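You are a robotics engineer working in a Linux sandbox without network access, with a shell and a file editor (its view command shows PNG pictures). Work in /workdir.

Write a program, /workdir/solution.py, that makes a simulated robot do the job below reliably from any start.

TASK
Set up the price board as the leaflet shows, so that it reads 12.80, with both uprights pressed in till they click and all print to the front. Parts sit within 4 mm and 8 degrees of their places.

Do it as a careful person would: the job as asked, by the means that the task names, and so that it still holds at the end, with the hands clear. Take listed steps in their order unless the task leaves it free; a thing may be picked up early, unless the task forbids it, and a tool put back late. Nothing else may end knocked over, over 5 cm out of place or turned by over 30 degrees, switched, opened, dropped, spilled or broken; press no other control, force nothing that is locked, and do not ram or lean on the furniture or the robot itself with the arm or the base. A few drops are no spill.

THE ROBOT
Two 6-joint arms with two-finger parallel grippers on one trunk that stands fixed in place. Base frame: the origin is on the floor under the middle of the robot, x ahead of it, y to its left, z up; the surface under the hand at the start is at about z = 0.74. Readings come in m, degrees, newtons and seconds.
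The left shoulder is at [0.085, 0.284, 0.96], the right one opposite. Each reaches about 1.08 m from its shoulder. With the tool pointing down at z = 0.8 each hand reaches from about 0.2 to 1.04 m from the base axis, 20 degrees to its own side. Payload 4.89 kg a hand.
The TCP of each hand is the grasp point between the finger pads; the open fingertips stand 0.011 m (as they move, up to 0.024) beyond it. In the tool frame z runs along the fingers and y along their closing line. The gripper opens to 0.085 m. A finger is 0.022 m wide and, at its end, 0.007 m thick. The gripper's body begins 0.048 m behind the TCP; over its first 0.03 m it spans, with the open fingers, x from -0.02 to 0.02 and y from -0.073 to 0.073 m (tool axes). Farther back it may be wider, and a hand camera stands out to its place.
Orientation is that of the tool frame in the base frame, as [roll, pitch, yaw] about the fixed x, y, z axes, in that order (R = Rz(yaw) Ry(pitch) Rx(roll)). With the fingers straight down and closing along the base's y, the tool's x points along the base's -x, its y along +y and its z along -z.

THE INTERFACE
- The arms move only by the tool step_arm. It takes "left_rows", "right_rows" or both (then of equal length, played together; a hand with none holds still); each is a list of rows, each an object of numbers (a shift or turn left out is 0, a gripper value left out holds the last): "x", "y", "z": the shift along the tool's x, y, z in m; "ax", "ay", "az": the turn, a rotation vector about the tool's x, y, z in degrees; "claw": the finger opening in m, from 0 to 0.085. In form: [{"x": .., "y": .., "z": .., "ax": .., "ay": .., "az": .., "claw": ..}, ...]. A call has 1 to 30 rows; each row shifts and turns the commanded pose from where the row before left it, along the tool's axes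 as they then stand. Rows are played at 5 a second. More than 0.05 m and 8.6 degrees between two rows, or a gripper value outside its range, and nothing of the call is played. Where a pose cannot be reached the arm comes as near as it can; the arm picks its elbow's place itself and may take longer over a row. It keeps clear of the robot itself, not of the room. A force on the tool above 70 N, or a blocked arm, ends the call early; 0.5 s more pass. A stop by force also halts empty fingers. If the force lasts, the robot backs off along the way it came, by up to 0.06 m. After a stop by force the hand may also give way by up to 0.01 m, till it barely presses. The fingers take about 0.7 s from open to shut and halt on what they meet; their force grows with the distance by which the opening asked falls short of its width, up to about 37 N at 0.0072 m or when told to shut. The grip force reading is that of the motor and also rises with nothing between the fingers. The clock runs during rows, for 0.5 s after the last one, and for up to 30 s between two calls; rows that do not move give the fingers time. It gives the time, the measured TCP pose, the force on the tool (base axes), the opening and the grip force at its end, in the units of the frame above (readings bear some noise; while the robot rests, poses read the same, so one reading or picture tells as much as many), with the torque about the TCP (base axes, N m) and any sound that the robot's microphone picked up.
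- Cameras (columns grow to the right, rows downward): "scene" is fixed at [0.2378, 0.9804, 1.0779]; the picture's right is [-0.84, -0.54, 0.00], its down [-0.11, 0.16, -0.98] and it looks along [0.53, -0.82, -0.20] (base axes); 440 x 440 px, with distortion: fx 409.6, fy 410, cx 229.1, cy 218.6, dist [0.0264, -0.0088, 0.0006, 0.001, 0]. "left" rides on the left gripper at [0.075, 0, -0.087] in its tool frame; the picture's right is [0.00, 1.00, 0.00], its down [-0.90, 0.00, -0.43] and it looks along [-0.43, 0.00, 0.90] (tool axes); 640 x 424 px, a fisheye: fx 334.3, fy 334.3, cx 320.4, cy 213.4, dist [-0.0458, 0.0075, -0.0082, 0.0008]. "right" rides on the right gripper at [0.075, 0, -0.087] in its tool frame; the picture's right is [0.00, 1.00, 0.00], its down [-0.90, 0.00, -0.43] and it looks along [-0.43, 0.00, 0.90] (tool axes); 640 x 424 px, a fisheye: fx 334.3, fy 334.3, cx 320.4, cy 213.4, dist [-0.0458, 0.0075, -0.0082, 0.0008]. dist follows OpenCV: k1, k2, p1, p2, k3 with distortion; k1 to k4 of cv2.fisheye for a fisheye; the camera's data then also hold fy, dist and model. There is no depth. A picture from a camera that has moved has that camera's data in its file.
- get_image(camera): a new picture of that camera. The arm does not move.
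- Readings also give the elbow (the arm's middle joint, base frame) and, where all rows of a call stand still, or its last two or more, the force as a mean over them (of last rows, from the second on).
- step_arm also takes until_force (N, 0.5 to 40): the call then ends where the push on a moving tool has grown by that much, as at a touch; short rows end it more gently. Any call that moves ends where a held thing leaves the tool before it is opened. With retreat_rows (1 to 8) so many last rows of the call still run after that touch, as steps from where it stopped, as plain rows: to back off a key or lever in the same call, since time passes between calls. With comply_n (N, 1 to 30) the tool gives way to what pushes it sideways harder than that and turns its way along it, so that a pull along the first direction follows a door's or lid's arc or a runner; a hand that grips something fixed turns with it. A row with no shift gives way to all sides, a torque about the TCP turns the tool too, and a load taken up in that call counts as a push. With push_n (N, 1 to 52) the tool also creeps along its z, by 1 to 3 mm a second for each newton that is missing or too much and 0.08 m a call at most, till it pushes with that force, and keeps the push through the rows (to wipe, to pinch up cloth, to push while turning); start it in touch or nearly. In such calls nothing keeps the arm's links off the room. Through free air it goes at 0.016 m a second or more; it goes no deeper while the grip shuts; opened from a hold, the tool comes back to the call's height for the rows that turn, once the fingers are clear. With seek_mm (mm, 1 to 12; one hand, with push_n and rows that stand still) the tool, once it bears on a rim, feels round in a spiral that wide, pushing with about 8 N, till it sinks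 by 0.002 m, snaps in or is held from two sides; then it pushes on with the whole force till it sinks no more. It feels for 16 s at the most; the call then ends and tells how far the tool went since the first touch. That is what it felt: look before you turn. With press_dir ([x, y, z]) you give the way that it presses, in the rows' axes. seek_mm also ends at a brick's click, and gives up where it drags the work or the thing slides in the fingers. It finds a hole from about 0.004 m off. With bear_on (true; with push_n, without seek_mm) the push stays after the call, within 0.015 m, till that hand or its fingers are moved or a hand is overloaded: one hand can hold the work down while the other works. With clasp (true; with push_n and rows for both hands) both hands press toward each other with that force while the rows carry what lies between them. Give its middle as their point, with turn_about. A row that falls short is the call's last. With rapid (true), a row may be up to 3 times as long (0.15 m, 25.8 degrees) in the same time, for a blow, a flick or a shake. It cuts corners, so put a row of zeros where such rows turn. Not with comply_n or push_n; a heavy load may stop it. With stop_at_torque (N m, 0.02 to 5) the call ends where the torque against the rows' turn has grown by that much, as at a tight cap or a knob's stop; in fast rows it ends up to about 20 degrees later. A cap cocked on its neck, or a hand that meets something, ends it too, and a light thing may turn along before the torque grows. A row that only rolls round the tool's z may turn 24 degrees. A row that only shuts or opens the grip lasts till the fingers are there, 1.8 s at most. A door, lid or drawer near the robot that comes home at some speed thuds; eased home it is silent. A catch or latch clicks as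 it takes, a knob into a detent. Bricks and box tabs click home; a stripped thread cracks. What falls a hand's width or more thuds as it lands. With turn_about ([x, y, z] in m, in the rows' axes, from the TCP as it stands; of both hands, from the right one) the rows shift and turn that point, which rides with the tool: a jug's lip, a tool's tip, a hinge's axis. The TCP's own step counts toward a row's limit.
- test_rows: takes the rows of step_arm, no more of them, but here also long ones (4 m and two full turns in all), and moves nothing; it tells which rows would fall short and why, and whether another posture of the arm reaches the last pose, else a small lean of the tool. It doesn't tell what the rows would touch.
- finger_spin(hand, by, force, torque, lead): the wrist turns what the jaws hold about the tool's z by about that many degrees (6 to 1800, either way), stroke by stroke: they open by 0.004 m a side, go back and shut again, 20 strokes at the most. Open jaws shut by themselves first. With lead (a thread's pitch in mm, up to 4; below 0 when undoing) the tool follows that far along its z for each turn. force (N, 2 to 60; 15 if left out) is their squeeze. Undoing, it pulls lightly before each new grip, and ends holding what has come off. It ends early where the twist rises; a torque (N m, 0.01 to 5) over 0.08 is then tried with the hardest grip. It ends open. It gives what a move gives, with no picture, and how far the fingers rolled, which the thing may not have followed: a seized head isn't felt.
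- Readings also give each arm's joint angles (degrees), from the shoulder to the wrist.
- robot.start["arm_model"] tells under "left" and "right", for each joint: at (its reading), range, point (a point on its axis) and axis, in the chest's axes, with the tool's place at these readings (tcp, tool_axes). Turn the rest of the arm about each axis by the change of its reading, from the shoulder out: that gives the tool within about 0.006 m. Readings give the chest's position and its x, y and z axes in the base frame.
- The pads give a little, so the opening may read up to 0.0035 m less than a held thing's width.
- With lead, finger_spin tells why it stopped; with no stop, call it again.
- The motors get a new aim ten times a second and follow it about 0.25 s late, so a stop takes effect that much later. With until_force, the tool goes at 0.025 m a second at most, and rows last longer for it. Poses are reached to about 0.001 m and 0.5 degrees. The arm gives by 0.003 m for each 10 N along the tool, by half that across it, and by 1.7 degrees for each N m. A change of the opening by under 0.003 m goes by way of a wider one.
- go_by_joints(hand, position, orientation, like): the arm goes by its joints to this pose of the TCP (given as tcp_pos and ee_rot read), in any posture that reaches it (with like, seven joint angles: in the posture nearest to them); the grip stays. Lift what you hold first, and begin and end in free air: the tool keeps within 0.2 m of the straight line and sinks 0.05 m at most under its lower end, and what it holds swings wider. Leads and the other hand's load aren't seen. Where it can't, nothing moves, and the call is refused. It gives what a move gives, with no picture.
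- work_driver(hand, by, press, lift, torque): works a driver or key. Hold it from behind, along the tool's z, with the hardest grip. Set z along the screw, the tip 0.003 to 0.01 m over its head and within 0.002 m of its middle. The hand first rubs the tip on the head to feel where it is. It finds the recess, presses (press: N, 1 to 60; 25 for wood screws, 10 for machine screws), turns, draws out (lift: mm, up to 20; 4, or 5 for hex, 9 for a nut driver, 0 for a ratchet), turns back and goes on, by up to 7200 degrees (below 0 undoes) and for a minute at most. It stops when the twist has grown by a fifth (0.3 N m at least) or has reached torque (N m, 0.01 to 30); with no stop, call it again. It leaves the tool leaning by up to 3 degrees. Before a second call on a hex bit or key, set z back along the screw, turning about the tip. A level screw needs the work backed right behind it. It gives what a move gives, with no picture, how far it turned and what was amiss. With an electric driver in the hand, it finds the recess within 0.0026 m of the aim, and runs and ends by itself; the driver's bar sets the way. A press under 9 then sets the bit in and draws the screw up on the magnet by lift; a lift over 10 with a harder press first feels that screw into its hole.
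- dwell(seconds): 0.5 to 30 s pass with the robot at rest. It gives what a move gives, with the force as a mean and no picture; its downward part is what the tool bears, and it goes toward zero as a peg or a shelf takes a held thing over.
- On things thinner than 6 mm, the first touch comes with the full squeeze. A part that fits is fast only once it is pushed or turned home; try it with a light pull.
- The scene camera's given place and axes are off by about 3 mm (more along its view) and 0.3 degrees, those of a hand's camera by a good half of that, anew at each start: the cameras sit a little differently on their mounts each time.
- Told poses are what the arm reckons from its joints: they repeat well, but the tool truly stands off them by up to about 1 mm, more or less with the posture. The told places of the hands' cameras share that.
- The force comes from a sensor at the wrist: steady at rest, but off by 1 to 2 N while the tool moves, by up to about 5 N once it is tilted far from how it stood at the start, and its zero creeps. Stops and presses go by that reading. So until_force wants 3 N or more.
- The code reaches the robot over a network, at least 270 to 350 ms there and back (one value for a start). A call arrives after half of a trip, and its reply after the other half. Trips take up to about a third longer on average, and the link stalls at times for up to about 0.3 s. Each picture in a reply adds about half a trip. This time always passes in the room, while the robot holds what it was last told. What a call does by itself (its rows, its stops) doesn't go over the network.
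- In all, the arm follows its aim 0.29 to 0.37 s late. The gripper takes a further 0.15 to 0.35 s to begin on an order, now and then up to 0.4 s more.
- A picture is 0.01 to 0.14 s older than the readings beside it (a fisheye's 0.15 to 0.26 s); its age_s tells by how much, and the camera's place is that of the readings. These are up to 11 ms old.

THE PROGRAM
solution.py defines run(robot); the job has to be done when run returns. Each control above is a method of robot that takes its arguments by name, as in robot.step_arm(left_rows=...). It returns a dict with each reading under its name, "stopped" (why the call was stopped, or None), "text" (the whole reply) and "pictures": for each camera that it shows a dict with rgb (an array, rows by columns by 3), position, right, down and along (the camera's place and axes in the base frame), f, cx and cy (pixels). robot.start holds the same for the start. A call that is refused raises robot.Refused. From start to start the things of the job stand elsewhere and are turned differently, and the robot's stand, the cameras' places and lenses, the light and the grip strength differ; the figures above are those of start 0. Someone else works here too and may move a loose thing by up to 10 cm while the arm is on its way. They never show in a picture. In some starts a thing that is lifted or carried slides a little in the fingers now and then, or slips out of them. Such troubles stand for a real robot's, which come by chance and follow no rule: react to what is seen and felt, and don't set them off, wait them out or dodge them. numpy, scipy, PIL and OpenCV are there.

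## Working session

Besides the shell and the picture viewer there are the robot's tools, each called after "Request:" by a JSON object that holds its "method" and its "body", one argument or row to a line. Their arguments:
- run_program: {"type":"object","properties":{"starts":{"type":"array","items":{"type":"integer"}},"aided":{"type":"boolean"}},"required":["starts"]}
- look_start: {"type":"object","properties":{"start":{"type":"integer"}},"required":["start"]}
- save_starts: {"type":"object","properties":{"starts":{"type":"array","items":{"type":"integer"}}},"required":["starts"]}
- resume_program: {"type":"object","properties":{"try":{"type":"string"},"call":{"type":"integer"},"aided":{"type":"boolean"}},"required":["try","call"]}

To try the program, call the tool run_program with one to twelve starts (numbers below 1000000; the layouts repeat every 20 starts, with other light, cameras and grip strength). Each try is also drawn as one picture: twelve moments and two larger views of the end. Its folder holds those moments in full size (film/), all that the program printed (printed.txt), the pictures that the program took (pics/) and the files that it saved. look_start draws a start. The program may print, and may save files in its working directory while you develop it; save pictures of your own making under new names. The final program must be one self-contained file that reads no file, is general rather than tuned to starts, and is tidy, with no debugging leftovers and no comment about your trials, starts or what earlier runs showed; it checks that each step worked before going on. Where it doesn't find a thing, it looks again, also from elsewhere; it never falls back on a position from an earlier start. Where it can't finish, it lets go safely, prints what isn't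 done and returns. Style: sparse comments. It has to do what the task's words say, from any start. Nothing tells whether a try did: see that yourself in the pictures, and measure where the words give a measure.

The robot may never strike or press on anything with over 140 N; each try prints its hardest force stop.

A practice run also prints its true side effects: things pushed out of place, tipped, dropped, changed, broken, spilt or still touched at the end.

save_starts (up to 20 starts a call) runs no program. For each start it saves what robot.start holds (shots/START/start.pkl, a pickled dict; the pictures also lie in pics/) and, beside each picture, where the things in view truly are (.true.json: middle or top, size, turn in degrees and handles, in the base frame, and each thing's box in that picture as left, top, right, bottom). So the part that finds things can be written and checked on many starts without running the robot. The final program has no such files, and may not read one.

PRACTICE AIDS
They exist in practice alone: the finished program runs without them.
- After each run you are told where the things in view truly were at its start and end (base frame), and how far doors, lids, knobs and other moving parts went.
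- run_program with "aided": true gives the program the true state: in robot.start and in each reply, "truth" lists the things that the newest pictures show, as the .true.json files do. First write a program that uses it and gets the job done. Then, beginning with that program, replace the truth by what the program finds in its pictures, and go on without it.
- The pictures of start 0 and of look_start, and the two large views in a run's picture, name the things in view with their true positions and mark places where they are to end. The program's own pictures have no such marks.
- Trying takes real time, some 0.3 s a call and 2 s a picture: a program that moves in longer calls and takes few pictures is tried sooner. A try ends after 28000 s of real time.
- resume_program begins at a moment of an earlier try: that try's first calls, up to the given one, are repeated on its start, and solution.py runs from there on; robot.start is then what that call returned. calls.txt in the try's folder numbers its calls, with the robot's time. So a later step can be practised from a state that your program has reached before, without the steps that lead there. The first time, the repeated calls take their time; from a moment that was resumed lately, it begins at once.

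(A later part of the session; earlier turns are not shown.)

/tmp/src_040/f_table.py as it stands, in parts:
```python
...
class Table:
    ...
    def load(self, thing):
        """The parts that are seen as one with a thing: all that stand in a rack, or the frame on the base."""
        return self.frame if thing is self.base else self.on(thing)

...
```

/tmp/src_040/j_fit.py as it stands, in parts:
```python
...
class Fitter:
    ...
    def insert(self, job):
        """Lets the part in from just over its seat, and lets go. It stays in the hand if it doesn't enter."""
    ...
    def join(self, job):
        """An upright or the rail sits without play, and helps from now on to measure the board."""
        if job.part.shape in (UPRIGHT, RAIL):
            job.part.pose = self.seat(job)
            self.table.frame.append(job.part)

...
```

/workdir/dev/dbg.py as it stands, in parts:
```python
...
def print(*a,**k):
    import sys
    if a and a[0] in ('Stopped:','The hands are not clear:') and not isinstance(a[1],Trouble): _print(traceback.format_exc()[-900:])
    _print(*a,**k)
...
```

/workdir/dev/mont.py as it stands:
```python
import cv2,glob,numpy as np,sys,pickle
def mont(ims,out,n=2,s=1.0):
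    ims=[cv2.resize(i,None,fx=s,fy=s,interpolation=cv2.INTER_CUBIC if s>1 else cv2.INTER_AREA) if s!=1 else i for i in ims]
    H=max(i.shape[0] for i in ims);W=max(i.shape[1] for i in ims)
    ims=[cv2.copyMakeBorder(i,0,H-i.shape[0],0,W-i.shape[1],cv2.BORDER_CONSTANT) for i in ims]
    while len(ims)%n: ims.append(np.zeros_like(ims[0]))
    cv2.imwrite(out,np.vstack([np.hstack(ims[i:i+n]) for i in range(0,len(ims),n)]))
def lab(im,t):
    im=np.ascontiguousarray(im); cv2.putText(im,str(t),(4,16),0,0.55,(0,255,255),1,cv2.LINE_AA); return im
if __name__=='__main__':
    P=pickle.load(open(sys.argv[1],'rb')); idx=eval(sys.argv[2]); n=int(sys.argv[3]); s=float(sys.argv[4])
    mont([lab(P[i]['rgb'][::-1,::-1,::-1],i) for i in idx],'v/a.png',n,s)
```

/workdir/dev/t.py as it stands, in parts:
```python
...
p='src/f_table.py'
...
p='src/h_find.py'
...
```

```bash
cd /workdir && for d in runs/040_* runs/041_*; do echo -n "$d: "; awk '{g=$2-p; if(g>16) printf "#%d@%ds(+%d %s) ",$1,$2,g,$4; p=$2}' $d/calls.txt; echo; done; ls runs/041_start277/pics | wc -l; ls runs/041_start277/pics | head -6; cat runs/041_start277/pics/$(ls runs/041_start277/pics | grep json | head -1) | head -c 700
```

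```text
runs/040_start260: 
runs/040_start261: #353@725s(+17 step_arm) 
runs/040_start262: 
runs/040_start263: 
runs/040_start264: 
runs/040_start265: 
runs/040_start266: #301@620s(+17 step_arm) #307@651s(+24 step_arm) 
runs/040_start267: 
runs/040_start268: 
runs/040_start269: 
runs/041_start270: 
runs/041_start271: 
runs/041_start272: 
runs/041_start273: 
runs/041_start274: 
runs/041_start275: #389@852s(+19 step_arm) #411@926s(+19 step_arm) 
runs/041_start276: 
runs/041_start277: #368@884s(+21 step_arm) #488@1168s(+17 step_arm) 
runs/041_start278: 
runs/041_start279: 
424
000_left.json
000_left.png
000_right.json
000_right.png
000_scene.json
000_scene.png
{"position": [0.4606, 0.2712, 1.1079], "right": [-0.0003, 1.0, 0.001], "down": [0.9029, -0.0002, 0.4298], "along": [0.4298, 0.0011, -0.9029], "f": 334.3, "cx": 320.4, "cy": 213.4, "fy": 334.3, "dist": [-0.0458, 0.0075, -0.0082, 0.0008], "model": "fisheye", "age_s": 0.186}
```

View /workdir/runs/041_start277/film.png

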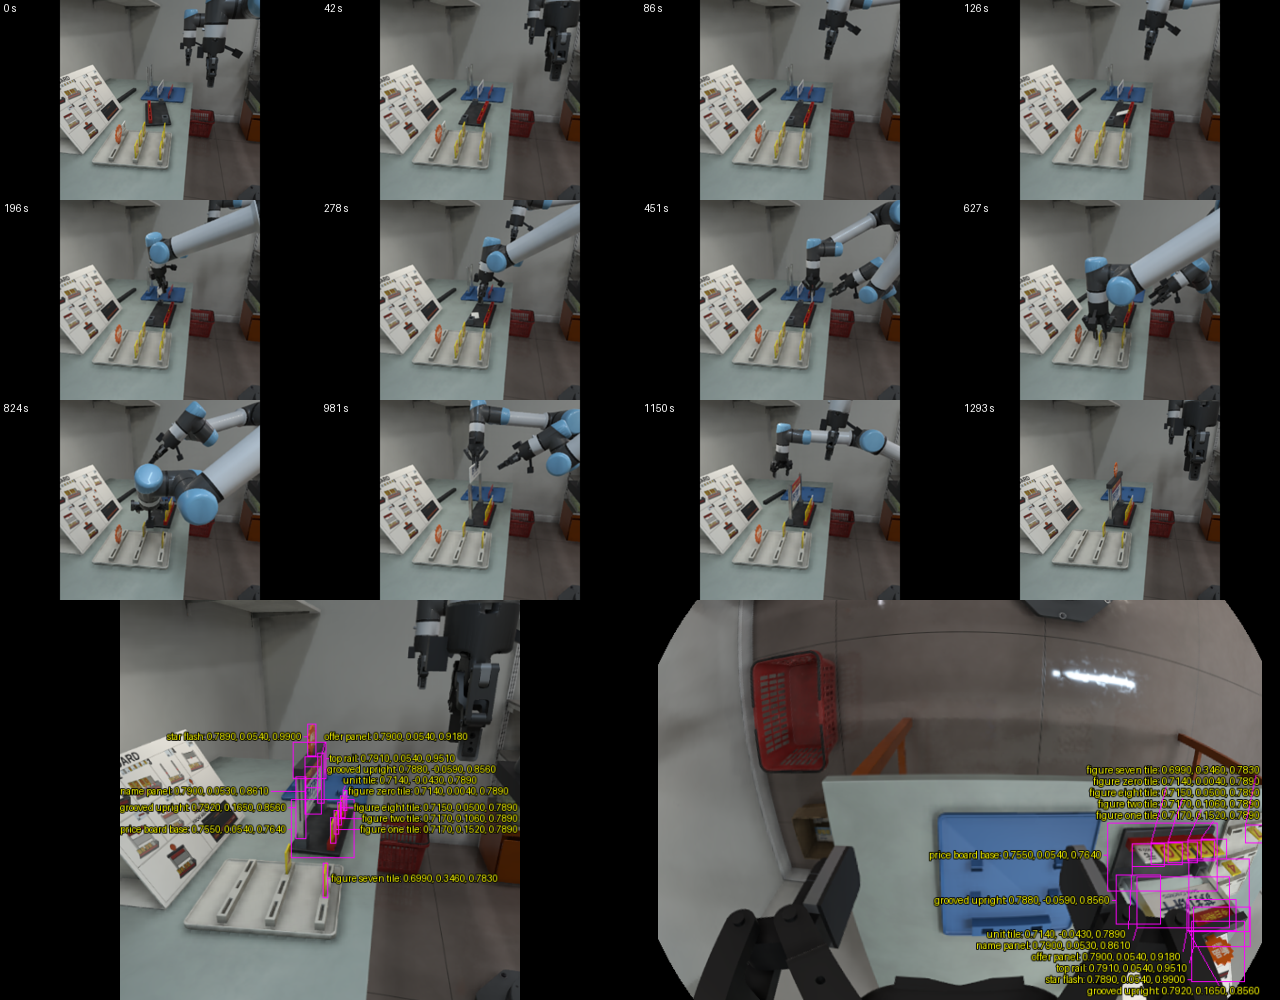

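```bash
cd /workdir && cat > dev/tours.py <<'EOF'
import sys,glob,json,os,numpy as np
for d in sorted(sum((glob.glob('runs/%s_*'%r) for r in sys.argv[1:]),[])):
    T={int(l.split()[0]):float(l.split()[1]) for l in open(d+'/calls.txt')}
    P=[(os.path.basename(f)[:-5],json.load(open(f))) for f in sorted(glob.glob(d+'/pics/*left.json'))]
    tours=[n for n,p in P if abs(p['position'][2]-1.18)<0.004 and p['along'][1]<-0.45 and abs(p['along'][0])<0.03]
    print(d,len(tours),' '.join(n.split('_')[0] for n in tours))
EOF
python3 dev/tours.py 040 041; ls runs/041_start277/pics | sed -n 7,30p | tr '\n' ' '
```

```text
runs/040_start260 11 044 084 122 159 195 230 265 299 335 372 404
runs/040_start261 11 042 083 121 158 194 230 264 299 335 388 429
runs/040_start262 11 050 090 128 165 200 235 270 305 341 378 412
runs/040_start263 13 039 080 119 155 176 218 253 287 324 361 378 422 455
runs/040_start264 11 073 112 149 184 220 254 292 326 363 399 431
runs/040_start265 10 049 089 127 199 247 282 317 353 389 422
runs/040_start266 13 011 070 108 145 181 216 251 285 319 338 398 434 466
runs/040_start267 11 011 090 128 164 200 235 269 304 341 380 416
runs/040_start268 10 039 080 119 191 227 261 296 332 368 401
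runs/040_start269 11 044 084 123 159 195 230 268 302 339 375 407
runs/041_start270 11 043 084 123 173 208 243 281 316 352 388 421
runs/041_start271 13 028 069 092 123 183 218 252 286 323 357 393 429 461
runs/041_start272 11 044 085 123 160 196 231 269 303 340 376 408
runs/041_start273 11 062 101 138 174 210 244 279 313 350 386 418
runs/041_start274 12 040 061 108 144 180 215 250 284 325 361 397 429
runs/041_start275 14 056 095 133 151 195 229 264 298 333 372 408 425 448 489
runs/041_start276 11 039 080 119 155 191 227 261 296 332 368 402
runs/041_start277 16 046 070 129 157 217 251 285 319 352 386 405 446 481 516 530 570
runs/041_start278 11 045 086 125 161 197 232 270 304 341 377 409
runs/041_start279 11 040 081 156 192 227 262 298 334 351 395 428
002_left.json 002_left.png 003_right.json 003_right.png 006_left.json 006_left.png 007_right.json 007_right.png 011_right.json 011_right.png 021_right.json 021_right.png 025_left.json 025_left.png 034_left.json 034_left.png 037_left.json 037_left.png 039_left.json 039_left.png 042_right.json 042_right.png 046_left.json 046_left.png 
```

```bash
cd /workdir && sed -i "s/<0.004 and/<0.012 and/; s/<0.03\]/<0.06]/" dev/tours.py && python3 dev/tours.py 040 041 | awk '$2!=11'; cat > /tmp/s.py <<'EOF'
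import sys,cv2,glob,numpy as np
sys.path.insert(0,'/workdir/dev')
from mont import mont,lab
L=[(263,176),(263,378),(266,338),(271,92),(271,123),(274,61),(275,151),(275,425),(275,448),(277,70),(277,405),(277,530),(279,351),(277,129),(277,157)]
ims=[]
for s,n in L:
    d=glob.glob('/workdir/runs/04[01]_start%d'%s)[0]
    fs=[f for f in sorted(glob.glob(d+'/pics/*.png')) if int(f.split('/')[-1][:3])>=n]
    im=cv2.imread(fs[5]); ims.append(lab((255*(im[::-1,::-1]/255)**0.8).astype(np.uint8),'%d %s'%(s,fs[5].split('/')[-1])))
mont(ims,'/workdir/v/a.png',4,0.6)
EOF
python3 /tmp/s.py
```

```text
runs/040_start261 13 042 083 121 158 194 230 264 299 335 371 388 429 457
runs/040_start263 13 039 080 119 155 176 218 253 287 324 361 378 422 455
runs/040_start266 13 011 070 108 145 181 216 251 285 319 338 398 434 466
runs/040_start267 12 011 090 128 164 200 235 269 304 341 380 416 448
runs/041_start271 13 028 069 092 123 183 218 252 286 323 357 393 429 461
runs/041_start274 12 040 061 108 144 180 215 250 284 325 361 397 429
runs/041_start275 14 056 095 133 151 195 229 264 298 333 372 408 425 448 489
runs/041_start277 16 046 070 129 157 217 251 285 319 352 386 405 446 481 516 530 570
runs/041_start279 12 040 081 120 156 192 227 262 298 334 351 395 428
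```

View /workdir/v/a.png

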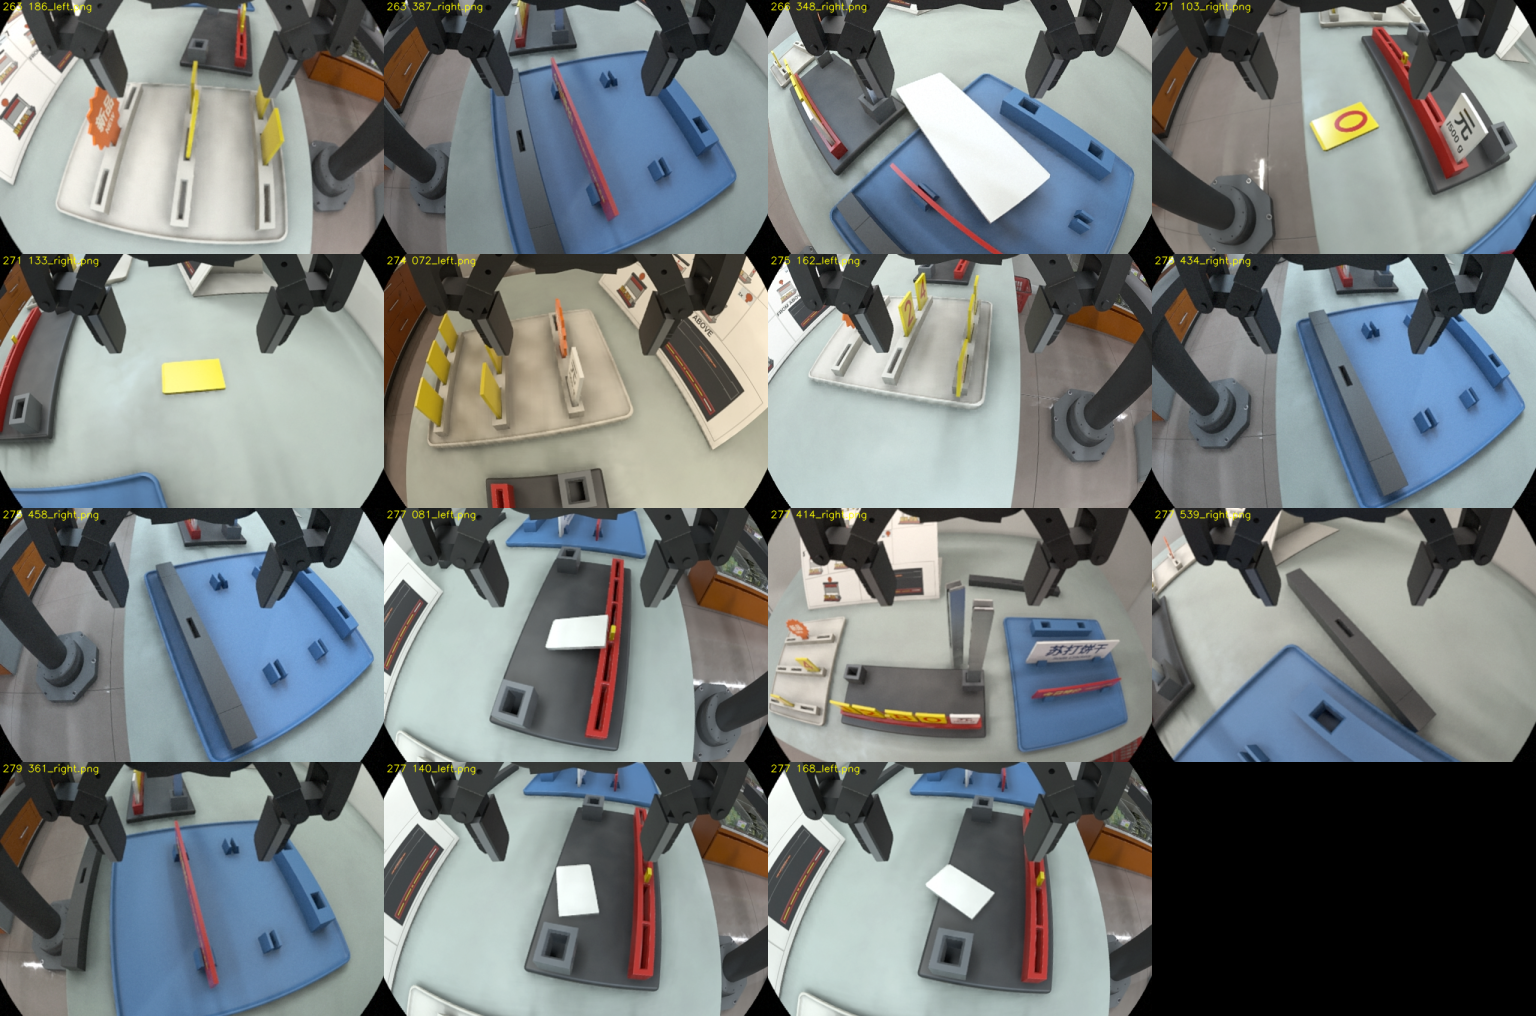

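Request:
{"method": "run_program", "body": {
  "starts": [300,301,302,303,304,305,306,307,308,309,310,311]
}}

```text
start 300: the program ran to its end; ended at 808 s after 393 calls; force stops 0; side effects: none; picture: runs/042_start300/film.png
truly, at the start (base frame, m): price board base middle [0.795, -0.011, 0.764], turned 158.0 degrees; figure one tile middle [0.584, 0.272, 0.783], turned -90.0 degrees; figure two tile middle [0.674, 0.338, 0.783], turned -90.0 degrees; figure eight tile middle [0.583, 0.404, 0.783], turned -90.0 degrees; figure zero tile middle [0.673, 0.404, 0.783], turned -90.0 degrees; unit tile middle [0.764, 0.272, 0.783], turned -90.0 degrees; name panel middle [0.73, -0.275, 0.785], turned -90.0 degrees; offer panel middle [0.655, -0.275, 0.768], turned -90.0 degrees; top rail middle [0.592, -0.275, 0.759], turned -90.0 degrees; star flash middle [0.763, 0.338, 0.795], turned -90.0 degrees; grooved upright middle [0.807, -0.225, 0.85], turned -90.0 degrees; grooved upright middle [0.807, -0.325, 0.85], turned -90.0 degrees; figure four tile middle [0.674, 0.272, 0.783], turned -90.0 degrees; figure seven tile middle [0.584, 0.338, 0.783], turned -90.0 degrees; frame rack middle [0.7, -0.275, 0.757], turned -90.0 degrees; figure rack middle [0.694, 0.338, 0.752], turned -90.0 degrees
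truly, at the end (base frame, m): price board base middle [0.676, 0.045, 0.764], turned -91.0 degrees; figure one tile middle [0.637, 0.143, 0.789], turned -90.0 degrees; figure two tile middle [0.636, 0.097, 0.789], turned -90.0 degrees; figure eight tile middle [0.636, 0.041, 0.789], turned -91.0 degrees; figure zero tile middle [0.636, -0.005, 0.789], turned -90.0 degrees; unit tile middle [0.635, -0.052, 0.789], turned -90.0 degrees; name panel middle [0.711, 0.044, 0.861], turned -91.0 degrees; offer panel middle [0.71, 0.045, 0.918], turned -91.0 degrees; top rail middle [0.71, 0.045, 0.951], turned -91.0 degrees; star flash middle [0.71, 0.045, 0.99], turned -90.0 degrees; grooved upright middle [0.71, -0.067, 0.856], turned -91.0 degrees; grooved upright middle [0.712, 0.157, 0.856], turned -91.0 degrees; figure seven tile middle [0.583, 0.338, 0.783], turned -90.0 degrees; figure four tile middle [0.673, 0.272, 0.783], turned -90.0 degrees; figure rack middle [0.693, 0.338, 0.752], turned -90.0 degrees; frame rack middle [0.7, -0.275, 0.757], turned -90.0 degrees
The price board is set up.

start 301: the program ran to its end; ended at 853 s after 418 calls; force stops 0; side effects: none; picture: runs/042_start301/film.png
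truly, at the start (base frame, m): price board base middle [0.765, -0.013, 0.764], turned -28.0 degrees; figure one tile middle [0.636, 0.238, 0.783], turned -98.0 degrees; figure two tile middle [0.734, 0.292, 0.783], turned -98.0 degrees; figure eight tile middle [0.653, 0.369, 0.783], turned -98.0 degrees; figure zero tile middle [0.743, 0.357, 0.783], turned -98.0 degrees; unit tile middle [0.814, 0.214, 0.783], turned -98.0 degrees; name panel middle [0.819, -0.326, 0.785], turned -83.0 degrees; offer panel middle [0.744, -0.335, 0.768], turned -83.0 degrees; top rail middle [0.682, -0.343, 0.759], turned -83.0 degrees; star flash middle [0.823, 0.28, 0.795], turned -98.0 degrees; grooved upright middle [0.889, -0.267, 0.85], turned -83.0 degrees; grooved upright middle [0.901, -0.367, 0.85], turned -83.0 degrees; figure seven tile middle [0.645, 0.304, 0.783], turned -98.0 degrees; figure four tile middle [0.725, 0.226, 0.783], turned -98.0 degrees; figure rack middle [0.754, 0.289, 0.752], turned -98.0 degrees; frame rack middle [0.789, -0.33, 0.757], turned -83.0 degrees
truly, at the end (base frame, m): price board base middle [0.703, -0.011, 0.764], turned -88.0 degrees; figure one tile middle [0.66, 0.085, 0.789], turned -89.0 degrees; figure two tile middle [0.661, 0.039, 0.789], turned -89.0 degrees; figure eight tile middle [0.663, -0.017, 0.789], turned -89.0 degrees; figure zero tile middle [0.664, -0.062, 0.789], turned -89.0 degrees; unit tile middle [0.666, -0.111, 0.789], turned -89.0 degrees; name panel middle [0.738, -0.011, 0.861], turned -88.0 degrees; offer panel middle [0.737, -0.01, 0.918], turned -88.0 degrees; top rail middle [0.738, -0.01, 0.951], turned -89.0 degrees; star flash middle [0.739, -0.01, 0.99], turned -89.0 degrees; grooved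 upright middle [0.741, -0.122, 0.856], turned -88.0 degrees; grooved upright middle [0.735, 0.101, 0.856], turned -89.0 degrees; figure seven tile middle [0.645, 0.304, 0.783], turned -98.0 degrees; figure four tile middle [0.725, 0.226, 0.783], turned -98.0 degrees; figure rack middle [0.754, 0.289, 0.752], turned -98.0 degrees
The price board is set up.

start 302: the program ran to its end; ended at 829 s after 397 calls; force stops 0; side effects: none; picture: runs/042_start302/film.png
truly, at the start (base frame, m): price board base middle [0.855, -0.025, 0.764], turned 173.0 degrees; figure one tile middle [0.687, 0.282, 0.783], turned -87.0 degrees; figure two tile middle [0.773, 0.353, 0.783], turned -87.0 degrees; figure eight tile middle [0.679, 0.414, 0.783], turned -87.0 degrees; figure zero tile middle [0.769, 0.419, 0.783], turned -87.0 degrees; unit tile middle [0.866, 0.292, 0.783], turned -87.0 degrees; name panel middle [0.838, -0.271, 0.785], turned -88.0 degrees; offer panel middle [0.763, -0.273, 0.768], turned -88.0 degrees; top rail middle [0.634, -0.266, 0.751], turned 86.0 degrees; star flash middle [0.862, 0.358, 0.795], turned -87.0 degrees; grooved upright middle [0.914, -0.219, 0.85], turned -88.0 degrees; grooved upright middle [0.916, -0.319, 0.85], turned -88.0 degrees; figure seven tile middle [0.683, 0.348, 0.783], turned -87.0 degrees; figure four tile middle [0.777, 0.287, 0.783], turned -87.0 degrees; figure rack middle [0.793, 0.354, 0.752], turned -87.0 degrees; frame rack middle [0.808, -0.272, 0.757], turned -88.0 degrees
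truly, at the end (base frame, m): price board base middle [0.747, 0.046, 0.764], turned -91.0 degrees; figure one tile middle [0.709, 0.145, 0.789], turned -91.0 degrees; figure two tile middle [0.709, 0.099, 0.789], turned -91.0 degrees; figure eight tile middle [0.707, 0.043, 0.789], turned -92.0 degrees; figure zero tile middle [0.706, -0.003, 0.789], turned -92.0 degrees; unit tile middle [0.704, -0.051, 0.789], turned -91.0 degrees; name panel middle [0.783, 0.045, 0.861], turned -91.0 degrees; offer panel middle [0.782, 0.045, 0.918], turned -91.0 degrees; top rail middle [0.783, 0.046, 0.951], turned 89.0 degrees; star flash middle [0.781, 0.046, 0.99], turned -91.0 degrees; grooved upright middle [0.78, -0.067, 0.856], turned -92.0 degrees; grooved upright middle [0.785, 0.157, 0.856], turned -91.0 degrees; figure seven tile middle [0.682, 0.348, 0.783], turned -87.0 degrees
The price board is set up.

start 303: the program ran to its end; ended at 1028 s after 467 calls; force stops 0; side effects: none; picture: runs/042_start303/film.png
truly, at the start (base frame, m): price board base middle [0.837, 0.035, 0.764], turned -140.0 degrees; figure one tile middle [0.688, 0.255, 0.783], turned -85.0 degrees; figure two tile middle [0.772, 0.328, 0.783], turned -85.0 degrees; figure eight tile middle [0.677, 0.386, 0.783], turned -85.0 degrees; figure zero tile middle [0.767, 0.394, 0.783], turned -85.0 degrees; unit tile middle [0.867, 0.27, 0.783], turned -85.0 degrees; name panel middle [0.851, -0.285, 0.785], turned -82.0 degrees; offer panel middle [0.777, -0.295, 0.768], turned -82.0 degrees; top rail middle [0.714, -0.304, 0.759], turned -82.0 degrees; star flash middle [0.861, 0.335, 0.795], turned -85.0 degrees; grooved upright middle [0.92, -0.225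, 0.85], turned -82.0 degrees; grooved upright middle [0.934, -0.324, 0.85], turned -82.0 degrees; figure seven tile middle [0.683, 0.32, 0.783], turned -85.0 degrees; figure four tile middle [0.778, 0.262, 0.783], turned -85.0 degrees; figure rack middle [0.792, 0.33, 0.752], turned -85.0 degrees; frame rack middle [0.821, -0.289, 0.757], turned -82.0 degrees
truly, at the end (base frame, m): price board base middle [0.747, 0.034, 0.764], turned -91.0 degrees; figure one tile middle [0.709, 0.133, 0.789], turned -92.0 degrees; figure two tile middle [0.708, 0.087, 0.789], turned -92.0 degrees; figure eight tile middle [0.707, 0.031, 0.789], turned -92.0 degrees; figure zero tile middle [0.706, -0.015, 0.789], turned -91.0 degrees; unit tile middle [0.705, -0.062, 0.789], turned -91.0 degrees; name panel middle [0.781, 0.035, 0.861], turned -91.0 degrees; offer panel middle [0.781, 0.033, 0.918], turned -91.0 degrees; top rail middle [0.782, 0.034, 0.951], turned -91.0 degrees; star flash middle [0.781, 0.034, 0.99], turned -91.0 degrees; grooved upright middle [0.78, -0.078, 0.856], turned -91.0 degrees; grooved upright middle [0.784, 0.146, 0.856], turned -91.0 degrees; figure seven tile middle [0.682, 0.321, 0.783], turned -85.0 degrees
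The price board is set up.

start 304: the program ran to its end; ended at 838 s after 409 calls; force stops 0; side effects: none; picture: runs/042_start304/film.png
truly, at the start (base frame, m): price board base middle [0.935, 0.018, 0.764], turned 169.0 degrees; figure one tile middle [0.561, 0.273, 0.783], turned -90.0 degrees; figure two tile middle [0.651, 0.339, 0.783], turned -90.0 degrees; figure eight tile middle [0.561, 0.405, 0.783], turned -90.0 degrees; figure zero tile middle [0.651, 0.405, 0.783], turned -90.0 degrees; unit tile middle [0.741, 0.273, 0.783], turned -90.0 degrees; name panel middle [0.748, -0.261, 0.785], turned -101.0 degrees; offer panel middle [0.674, -0.247, 0.768], turned -101.0 degrees; top rail middle [0.612, -0.235, 0.759], turned -101.0 degrees; star flash middle [0.74, 0.339, 0.795], turned -90.0 degrees; grooved upright middle [0.833, -0.226, 0.85], turned -101.0 degrees; grooved upright middle [0.814, -0.324, 0.85], turned -101.0 degrees; figure seven tile middle [0.561, 0.339, 0.783], turned -90.0 degrees; frame rack middle [0.718, -0.255, 0.757], turned -101.0 degrees; figure four tile middle [0.651, 0.273, 0.783], turned -90.0 degrees; figure rack middle [0.671, 0.339, 0.752], turned -90.0 degrees
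truly, at the end (base frame, m): price board base middle [0.663, 0.065, 0.764], turned -92.0 degrees; figure one tile middle [0.626, 0.164, 0.789], turned -91.0 degrees; figure two tile middle [0.625, 0.118, 0.789], turned -92.0 degrees; figure eight tile middle [0.622, 0.062, 0.789], turned -92.0 degrees; figure zero tile middle [0.621, 0.016, 0.789], turned -92.0 degrees; unit tile middle [0.619, -0.031, 0.789], turned -92.0 degrees; name panel middle [0.698, 0.064, 0.861], turned -92.0 degrees; offer panel middle [0.697, 0.064, 0.918], turned -92.0 degrees; top rail middle [0.697, 0.065, 0.951], turned -92.0 degrees; star flash middle [0.699, 0.065, 0.99], turned -92.0 degrees; grooved upright middle [0.693, -0.048, 0.856], turned -92.0 degrees; grooved upright middle [0.702, 0.176, 0.856], turned -92.0 degrees; figure seven tile middle [0.561, 0.339, 0.783], turned -90.0 degrees; figure four tile middle [0.651, 0.273, 0.783], turned -90.0 degrees; figure rack middle [0.671, 0.339, 0.752], turned -90.0 degrees; frame rack middle [0.718, -0.255, 0.757], turned -101.0 degrees
The price board is set up.

start 305: the program ran to its end; ended at 776 s after 393 calls; force stops 0; side effects: none; picture: runs/042_start305/film.png
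truly, at the start (base frame, m): price board base middle [0.611, 0.126, 0.764], turned -177.0 degrees; figure one tile middle [0.526, 0.276, 0.783], turned -94.0 degrees; figure two tile middle [0.621, 0.335, 0.783], turned -94.0 degrees; figure eight tile middle [0.536, 0.407, 0.783], turned -94.0 degrees; figure zero tile middle [0.626, 0.401, 0.783], turned -94.0 degrees; unit tile middle [0.706, 0.262, 0.783], turned -94.0 degrees; name panel middle [0.682, -0.277, 0.785], turned -92.0 degrees; offer panel middle [0.607, -0.274, 0.768], turned -92.0 degrees; top rail middle [0.544, -0.271, 0.759], turned -92.0 degrees; star flash middle [0.71, 0.328, 0.795], turned -94.0 degrees; grooved upright middle [0.761, -0.23, 0.85], turned -92.0 degrees; grooved upright middle [0.757, -0.33, 0.85], turned -92.0 degrees; frame rack middle [0.652, -0.275, 0.757], turned -92.0 degrees; figure seven tile middle [0.531, 0.342, 0.783], turned -94.0 degrees; figure rack middle [0.641, 0.333, 0.752], turned -94.0 degrees; figure four tile middle [0.616, 0.269, 0.783], turned -94.0 degrees
truly, at the end (base frame, m): price board base middle [0.654, 0.047, 0.764], turned -91.0 degrees; figure one tile middle [0.616, 0.145, 0.789], turned -92.0 degrees; figure two tile middle [0.615, 0.099, 0.789], turned -92.0 degrees; figure eight tile middle [0.614, 0.043, 0.789], turned -92.0 degrees; figure zero tile middle [0.614, -0.003, 0.789], turned -91.0 degrees; unit tile middle [0.613, -0.051, 0.789], turned -90.0 degrees; name panel middle [0.69, 0.047, 0.861], turned -91.0 degrees; offer panel middle [0.689, 0.047, 0.918], turned -91.0 degrees; top rail middle [0.69, 0.047, 0.951], turned -91.0 degrees; star flash middle [0.688, 0.047, 0.99], turned -90.0 degrees; grooved upright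 middle [0.688, -0.066, 0.856], turned -91.0 degrees; grooved upright middle [0.691, 0.158, 0.856], turned -91.0 degrees; figure seven tile middle [0.53, 0.342, 0.783], turned -94.0 degrees; figure four tile middle [0.615, 0.269, 0.783], turned -94.0 degrees; figure rack middle [0.639, 0.333, 0.752], turned -94.0 degrees; frame rack middle [0.652, -0.275, 0.757], turned -92.0 degrees
The price board is set up.

start 306: the program ran to its end; ended at 1076 s after 473 calls; force stops 0; side effects: none; picture: runs/042_start306/film.png
truly, at the start (base frame, m): price board base middle [0.99, -0.069, 0.764], turned -10.0 degrees; figure one tile middle [0.687, 0.206, 0.783], turned -80.0 degrees; figure two tile middle [0.765, 0.286, 0.783], turned -80.0 degrees; figure eight tile middle [0.665, 0.336, 0.783], turned -80.0 degrees; figure zero tile middle [0.753, 0.351, 0.783], turned -80.0 degrees; unit tile middle [0.864, 0.236, 0.783], turned -80.0 degrees; name panel middle [0.83, -0.325, 0.785], turned -90.0 degrees; offer panel middle [0.755, -0.325, 0.768], turned -90.0 degrees; top rail middle [0.658, 0.015, 0.751], turned -69.0 degrees; star flash middle [0.853, 0.301, 0.795], turned -80.0 degrees; grooved upright middle [0.907, -0.275, 0.85], turned -90.0 degrees; grooved upright middle [0.907, -0.375, 0.85], turned -90.0 degrees; figure seven tile middle [0.676, 0.271, 0.783], turned -80.0 degrees; figure four tile middle [0.776, 0.221, 0.783], turned -80.0 degrees; figure rack middle [0.784, 0.29, 0.752], turned -80.0 degrees; frame rack middle [0.8, -0.325, 0.757], turned -90.0 degrees
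truly, at the end (base frame, m): price board base middle [0.752, -0.009, 0.764], turned -89.0 degrees; figure one tile middle [0.71, 0.088, 0.789], turned -89.0 degrees; figure two tile middle [0.711, 0.042, 0.789], turned -89.0 degrees; figure eight tile middle [0.712, -0.014, 0.789], turned -89.0 degrees; figure zero tile middle [0.712, -0.059, 0.789], turned -89.0 degrees; unit tile middle [0.714, -0.107, 0.789], turned -89.0 degrees; name panel middle [0.787, -0.008, 0.861], turned -89.0 degrees; offer panel middle [0.786, -0.008, 0.918], turned -89.0 degrees; top rail middle [0.787, -0.008, 0.951], turned -89.0 degrees; star flash middle [0.787, -0.008, 0.99], turned -90.0 degrees; grooved upright middle [0.789, -0.12, 0.856], turned -89.0 degrees; grooved upright middle [0.785, 0.104, 0.856], turned -89.0 degrees; figure seven tile middle [0.676, 0.271, 0.783], turned -80.0 degrees
The price board is set up.

start 307: the program ran to its end; ended at 836 s after 413 calls; force stops 0; side effects: none; picture: runs/042_start307/film.png
truly, at the start (base frame, m): price board base middle [0.698, 0.023, 0.764], turned 8.0 degrees; figure one tile middle [0.65, 0.219, 0.783], turned -89.0 degrees; figure two tile middle [0.739, 0.286, 0.783], turned -89.0 degrees; figure eight tile middle [0.648, 0.351, 0.783], turned -89.0 degrees; figure zero tile middle [0.738, 0.352, 0.783], turned -89.0 degrees; unit tile middle [0.83, 0.221, 0.783], turned -89.0 degrees; name panel middle [0.816, -0.327, 0.785], turned -88.0 degrees; offer panel middle [0.741, -0.33, 0.768], turned -88.0 degrees; top rail middle [0.702, -0.133, 0.751], turned 10.0 degrees; star flash middle [0.828, 0.287, 0.795], turned -89.0 degrees; grooved upright middle [0.891, -0.274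, 0.85], turned -88.0 degrees; grooved upright middle [0.895, -0.374, 0.85], turned -88.0 degrees; figure seven tile middle [0.649, 0.285, 0.783], turned -89.0 degrees; figure four tile middle [0.74, 0.22, 0.783], turned -89.0 degrees; figure rack middle [0.759, 0.286, 0.752], turned -89.0 degrees; frame rack middle [0.786, -0.328, 0.757], turned -88.0 degrees
truly, at the end (base frame, m): price board base middle [0.693, 0.004, 0.764], turned -89.0 degrees; figure one tile middle [0.65, 0.1, 0.789], turned -89.0 degrees; figure two tile middle [0.652, 0.054, 0.789], turned -89.0 degrees; figure eight tile middle [0.653, -0.002, 0.789], turned -89.0 degrees; figure zero tile middle [0.654, -0.047, 0.789], turned -89.0 degrees; unit tile middle [0.656, -0.096, 0.789], turned -89.0 degrees; name panel middle [0.728, 0.004, 0.861], turned -88.0 degrees; offer panel middle [0.729, 0.004, 0.918], turned -89.0 degrees; top rail middle [0.728, 0.004, 0.951], turned 91.0 degrees; star flash middle [0.73, 0.005, 0.99], turned -89.0 degrees; grooved upright middle [0.731, -0.108, 0.856], turned -89.0 degrees; grooved upright middle [0.725, 0.116, 0.856], turned -88.0 degrees; figure seven tile middle [0.649, 0.285, 0.783], turned -89.0 degrees; figure four tile middle [0.74, 0.22, 0.783], turned -89.0 degrees
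The price board is set up.

start 308: the program ran to its end; ended at 789 s after 399 calls; force stops 0; side effects: none; picture: runs/042_start308/film.png
truly, at the start (base frame, m): price board base middle [0.802, 0.097, 0.764], turned -82.0 degrees; figure one tile middle [0.684, 0.337, 0.783], turned -98.0 degrees; figure two tile middle [0.782, 0.39, 0.783], turned -98.0 degrees; figure eight tile middle [0.702, 0.467, 0.783], turned -98.0 degrees; figure zero tile middle [0.791, 0.455, 0.783], turned -98.0 degrees; unit tile middle [0.862, 0.313, 0.783], turned -98.0 degrees; name panel middle [0.83, -0.225, 0.785], turned -90.0 degrees; offer panel middle [0.755, -0.225, 0.768], turned -90.0 degrees; top rail middle [0.692, -0.225, 0.759], turned -90.0 degrees; star flash middle [0.871, 0.378, 0.795], turned -98.0 degrees; grooved upright middle [0.907, -0.175, 0.85], turned -90.0 degrees; grooved upright middle [0.907, -0.275, 0.85], turned -90.0 degrees; figure seven tile middle [0.693, 0.402, 0.783], turned -98.0 degrees; figure four tile middle [0.773, 0.325, 0.783], turned -98.0 degrees; frame rack middle [0.8, -0.225, 0.757], turned -90.0 degrees; figure rack middle [0.802, 0.387, 0.752], turned -98.0 degrees
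truly, at the end (base frame, m): price board base middle [0.758, 0.097, 0.764], turned -89.0 degrees; figure one tile middle [0.715, 0.195, 0.789], turned -89.0 degrees; figure two tile middle [0.717, 0.148, 0.789], turned -90.0 degrees; figure eight tile middle [0.718, 0.092, 0.789], turned -90.0 degrees; figure zero tile middle [0.718, 0.046, 0.789], turned -90.0 degrees; unit tile middle [0.719, -0.002, 0.789], turned -90.0 degrees; name panel middle [0.793, 0.097, 0.861], turned -89.0 degrees; offer panel middle [0.792, 0.097, 0.918], turned -89.0 degrees; top rail middle [0.792, 0.098, 0.951], turned -89.0 degrees; star flash middle [0.793, 0.098, 0.99], turned -90.0 degrees; grooved upright middle [0.794, -0.015, 0.856], turned -90.0 degrees; grooved upright middle [0.791, 0.209, 0.856], turned -89.0 degrees; figure seven tile middle [0.694, 0.402, 0.783], turned -98.0 degrees
The price board is set up.

start 309: the program ran to its end; ended at 815 s after 393 calls; force stops 0; side effects: none; picture: runs/042_start309/film.png
truly, at the start (base frame, m): price board base middle [0.739, 0.023, 0.764], turned 150.0 degrees; figure one tile middle [0.605, 0.261, 0.783], turned -89.0 degrees; figure two tile middle [0.694, 0.329, 0.783], turned -89.0 degrees; figure eight tile middle [0.603, 0.393, 0.783], turned -89.0 degrees; figure zero tile middle [0.693, 0.395, 0.783], turned -89.0 degrees; unit tile middle [0.785, 0.265, 0.783], turned -89.0 degrees; name panel middle [0.764, -0.269, 0.785], turned -89.0 degrees; offer panel middle [0.689, -0.27, 0.768], turned -89.0 degrees; top rail middle [0.626, -0.271, 0.759], turned -89.0 degrees; star flash middle [0.784, 0.331, 0.795], turned -89.0 degrees; grooved upright middle [0.84, -0.218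, 0.85], turned -89.0 degrees; grooved upright middle [0.841, -0.318, 0.85], turned -89.0 degrees; figure seven tile middle [0.604, 0.327, 0.783], turned -89.0 degrees; figure four tile middle [0.695, 0.263, 0.783], turned -89.0 degrees; figure rack middle [0.714, 0.33, 0.752], turned -89.0 degrees; frame rack middle [0.734, -0.269, 0.757], turned -89.0 degrees
truly, at the end (base frame, m): price board base middle [0.672, 0.045, 0.764], turned -91.0 degrees; figure one tile middle [0.633, 0.144, 0.789], turned -91.0 degrees; figure two tile middle [0.633, 0.098, 0.789], turned -91.0 degrees; figure eight tile middle [0.632, 0.042, 0.789], turned -92.0 degrees; figure zero tile middle [0.631, -0.004, 0.789], turned -91.0 degrees; unit tile middle [0.63, -0.052, 0.789], turned -91.0 degrees; name panel middle [0.707, 0.045, 0.861], turned -91.0 degrees; offer panel middle [0.706, 0.045, 0.918], turned -91.0 degrees; top rail middle [0.706, 0.045, 0.951], turned -91.0 degrees; star flash middle [0.708, 0.045, 0.99], turned -91.0 degrees; grooved upright middle [0.705, -0.067, 0.856], turned -91.0 degrees; grooved upright middle [0.708, 0.157, 0.856], turned -91.0 degrees; figure seven tile middle [0.605, 0.327, 0.783], turned -89.0 degrees; figure four tile middle [0.696, 0.263, 0.783], turned -89.0 degrees; figure rack middle [0.715, 0.33, 0.752], turned -89.0 degrees; frame rack middle [0.734, -0.269, 0.757], turned -89.0 degrees
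The price board is set up.

start 310: the program ran to its end; ended at 827 s after 399 calls; force stops 0; side effects: none; picture: runs/042_start310/film.png
truly, at the start (base frame, m): price board base middle [0.797, 0.086, 0.764], turned 4.0 degrees; figure one tile middle [0.635, 0.304, 0.783], turned -82.0 degrees; figure two tile middle [0.714, 0.382, 0.783], turned -82.0 degrees; figure eight tile middle [0.616, 0.435, 0.783], turned -82.0 degrees; figure zero tile middle [0.705, 0.448, 0.783], turned -82.0 degrees; unit tile middle [0.813, 0.33, 0.783], turned -82.0 degrees; name panel middle [0.82, -0.228, 0.785], turned -84.0 degrees; offer panel middle [0.745, -0.236, 0.768], turned -84.0 degrees; top rail middle [0.683, -0.242, 0.759], turned -84.0 degrees; star flash middle [0.803, 0.395, 0.795], turned -82.0 degrees; grooved upright middle [0.891, -0.17, 0.85], turned -84.0 degrees; grooved upright middle [0.902, -0.269, 0.85], turned -84.0 degrees; figure seven tile middle [0.625, 0.369, 0.783], turned -82.0 degrees; figure four tile middle [0.724, 0.317, 0.783], turned -82.0 degrees; figure rack middle [0.734, 0.385, 0.752], turned -82.0 degrees; frame rack middle [0.79, -0.231, 0.757], turned -84.0 degrees
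truly, at the end (base frame, m): price board base middle [0.709, 0.089, 0.764], turned -89.0 degrees; figure one tile middle [0.668, 0.187, 0.789], turned -89.0 degrees; figure two tile middle [0.669, 0.141, 0.789], turned -90.0 degrees; figure eight tile middle [0.668, 0.085, 0.789], turned -89.0 degrees; figure zero tile middle [0.67, 0.039, 0.789], turned -89.0 degrees; unit tile middle [0.67, -0.009, 0.789], turned -90.0 degrees; name panel middle [0.744, 0.089, 0.861], turned -89.0 degrees; offer panel middle [0.744, 0.09, 0.918], turned -89.0 degrees; top rail middle [0.743, 0.09, 0.951], turned -89.0 degrees; star flash middle [0.744, 0.09, 0.99], turned -90.0 degrees; grooved upright middle [0.745, -0.022, 0.856], turned -89.0 degrees; grooved upright middle [0.743, 0.202, 0.856], turned -89.0 degrees; figure seven tile middle [0.626, 0.37, 0.783], turned -82.0 degrees; figure four tile middle [0.724, 0.317, 0.783], turned -82.0 degrees; figure rack middle [0.734, 0.385, 0.752], turned -82.0 degrees
The price board is set up.

start 311: the program ran to its end; ended at 791 s after 387 calls; force stops 0; side effects: none; picture: runs/042_start311/film.png
truly, at the start (base frame, m): price board base middle [0.674, -0.015, 0.764], turned -40.0 degrees; figure one tile middle [0.572, 0.225, 0.783], turned -92.0 degrees; figure two tile middle [0.664, 0.287, 0.783], turned -92.0 degrees; figure eight tile middle [0.577, 0.357, 0.783], turned -92.0 degrees; figure zero tile middle [0.667, 0.353, 0.783], turned -92.0 degrees; unit tile middle [0.752, 0.218, 0.783], turned -92.0 degrees; name panel middle [0.765, -0.341, 0.785], turned -82.0 degrees; offer panel middle [0.691, -0.352, 0.768], turned -82.0 degrees; top rail middle [0.528, -0.421, 0.751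], turned -94.0 degrees; star flash middle [0.754, 0.284, 0.795], turned -92.0 degrees; grooved upright middle [0.834, -0.28, 0.85], turned -82.0 degrees; grooved upright middle [0.848, -0.379, 0.85], turned -82.0 degrees; figure seven tile middle [0.574, 0.291, 0.783], turned -92.0 degrees; figure four tile middle [0.662, 0.221, 0.783], turned -92.0 degrees; figure rack middle [0.684, 0.286, 0.752], turned -92.0 degrees; frame rack middle [0.735, -0.345, 0.757], turned -82.0 degrees
truly, at the end (base frame, m): price board base middle [0.674, -0.015, 0.764], turned -89.0 degrees; figure one tile middle [0.632, 0.081, 0.789], turned -88.0 degrees; figure two tile middle [0.633, 0.036, 0.789], turned -89.0 degrees; figure eight tile middle [0.634, -0.02, 0.789], turned -89.0 degrees; figure zero tile middle [0.636, -0.066, 0.789], turned -89.0 degrees; unit tile middle [0.637, -0.114, 0.789], turned -89.0 degrees; name panel middle [0.709, -0.014, 0.861], turned -89.0 degrees; offer panel middle [0.709, -0.014, 0.918], turned -89.0 degrees; top rail middle [0.709, -0.015, 0.951], turned -89.0 degrees; star flash middle [0.708, -0.015, 0.99], turned -89.0 degrees; grooved upright middle [0.712, -0.126, 0.856], turned -89.0 degrees; grooved upright middle [0.707, 0.098, 0.856], turned -89.0 degrees; figure seven tile middle [0.575, 0.291, 0.783], turned -92.0 degrees; figure four tile middle [0.662, 0.221, 0.783], turned -92.0 degrees; figure rack middle [0.684, 0.286, 0.752], turned -92.0 degrees; frame rack middle [0.735, -0.345, 0.757], turned -82.0 degrees
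The price board is set up.
```

```bash
cd /workdir && python3 dev/tours.py 042 | awk '$2!=11'; cat > /tmp/s.py <<'EOF'
import sys,cv2,glob,numpy as np,json
sys.path.insert(0,'/workdir/dev')
from mont import mont,lab
ims=[]
for d in sorted(glob.glob('/workdir/runs/04[012]_start*')):
    f=sorted(glob.glob(d+'/pics/*left.png'),key=lambda f:int(f.split('/')[-1].split('_')[0]))[-1]
    im=cv2.imread(f)[::-1,::-1][110:400,170:470]
    ims.append(lab(np.ascontiguousarray((255*(im/255)**0.8).astype(np.uint8)),d[-3:]))
mont(ims,'/workdir/v/a.png',8,0.66)
EOF
python3 /tmp/s.py; for d in runs/04[012]_start*; do cmp -s $d/solution.py solution.py || echo differs $d; done
```

```text
runs/042_start301 12 042 083 122 158 194 229 267 301 338 355 399 431
runs/042_start303 13 039 060 128 163 211 246 280 314 348 366 410 446 479
runs/042_start306 15 011 035 068 115 151 186 221 256 290 324 358 395 430 447 487
runs/042_start307 12 011 070 108 145 181 216 251 285 319 356 392 424
```

View /workdir/v/a.png

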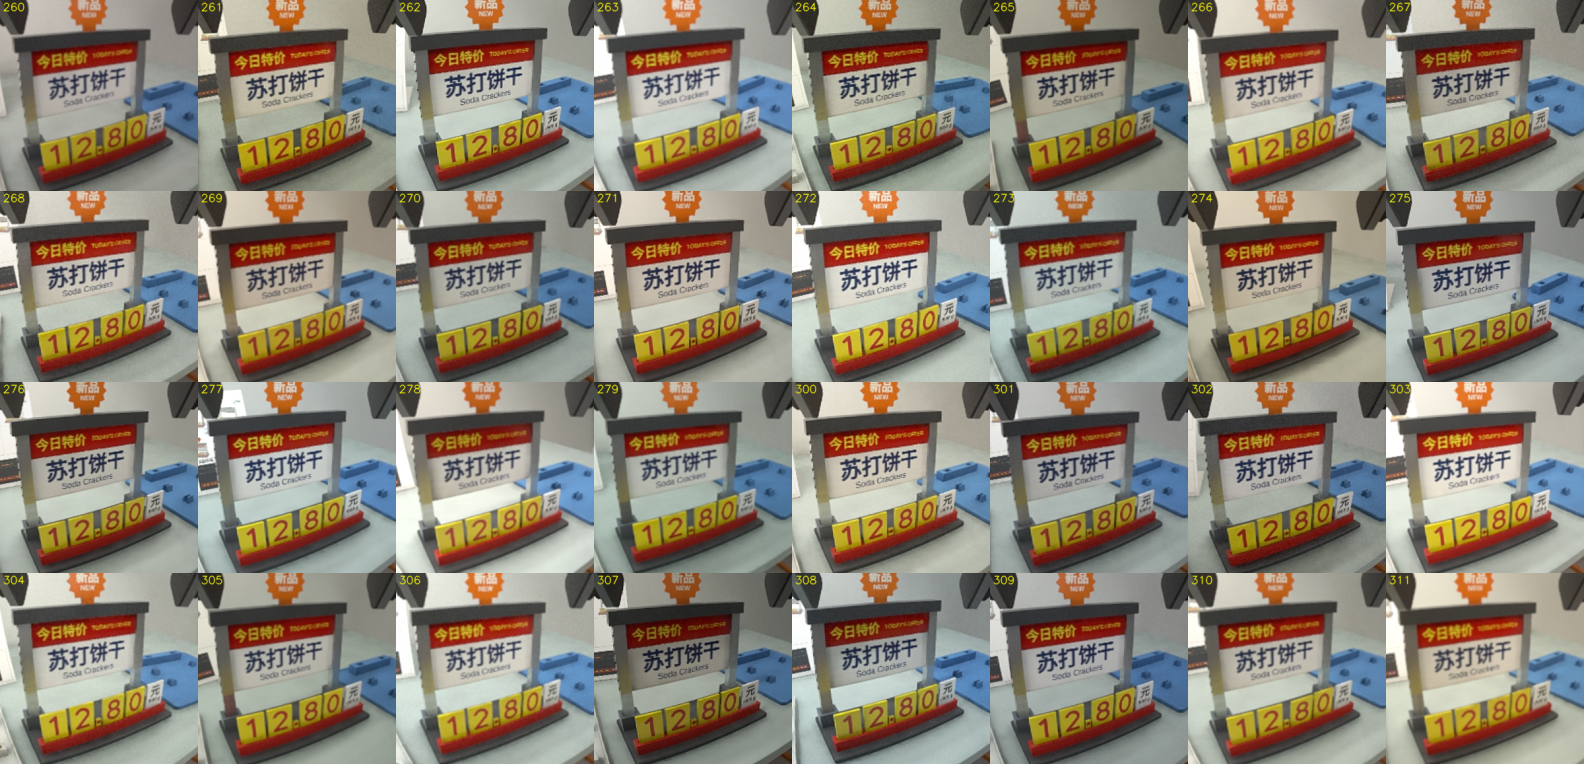

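```bash
cd /workdir && cat > /tmp/s.py <<'EOF'
import sys,cv2,glob,numpy as np
sys.path.insert(0,'/workdir/dev')
from mont import mont,lab
L=[(261,388),(261,429),(301,355),(303,60),(303,366),(306,35),(306,68),(306,447)]
ims=[]
for s,n in L:
    d=glob.glob('/workdir/runs/04[012]_start%d'%s)[0]
    fs=[f for f in sorted(glob.glob(d+'/pics/*.png')) if int(f.split('/')[-1][:3])>=n]
    im=cv2.imread(fs[5]); ims.append(lab((255*(im[::-1,::-1]/255)**0.8).astype(np.uint8),'%d %s'%(s,fs[5].split('/')[-1])))
mont(ims,'/workdir/v/a.png',4,0.55)
EOF
python3 /tmp/s.py; cat src/*.py | cmp - solution.py && echo same; grep -n -i -E "start [0-9]|trial|debug|TODO" solution.py | head
```

```text
same
744:        trials = scatter(np.repeat(poses, tries, axis=0), np.multiply(spread, 0.8 ** lap), pivot, rng)
745:        results = score(trials).reshape(-1, tries)
748:        scores[better], poses[better] = results.max(1)[better], trials[best][better]
```

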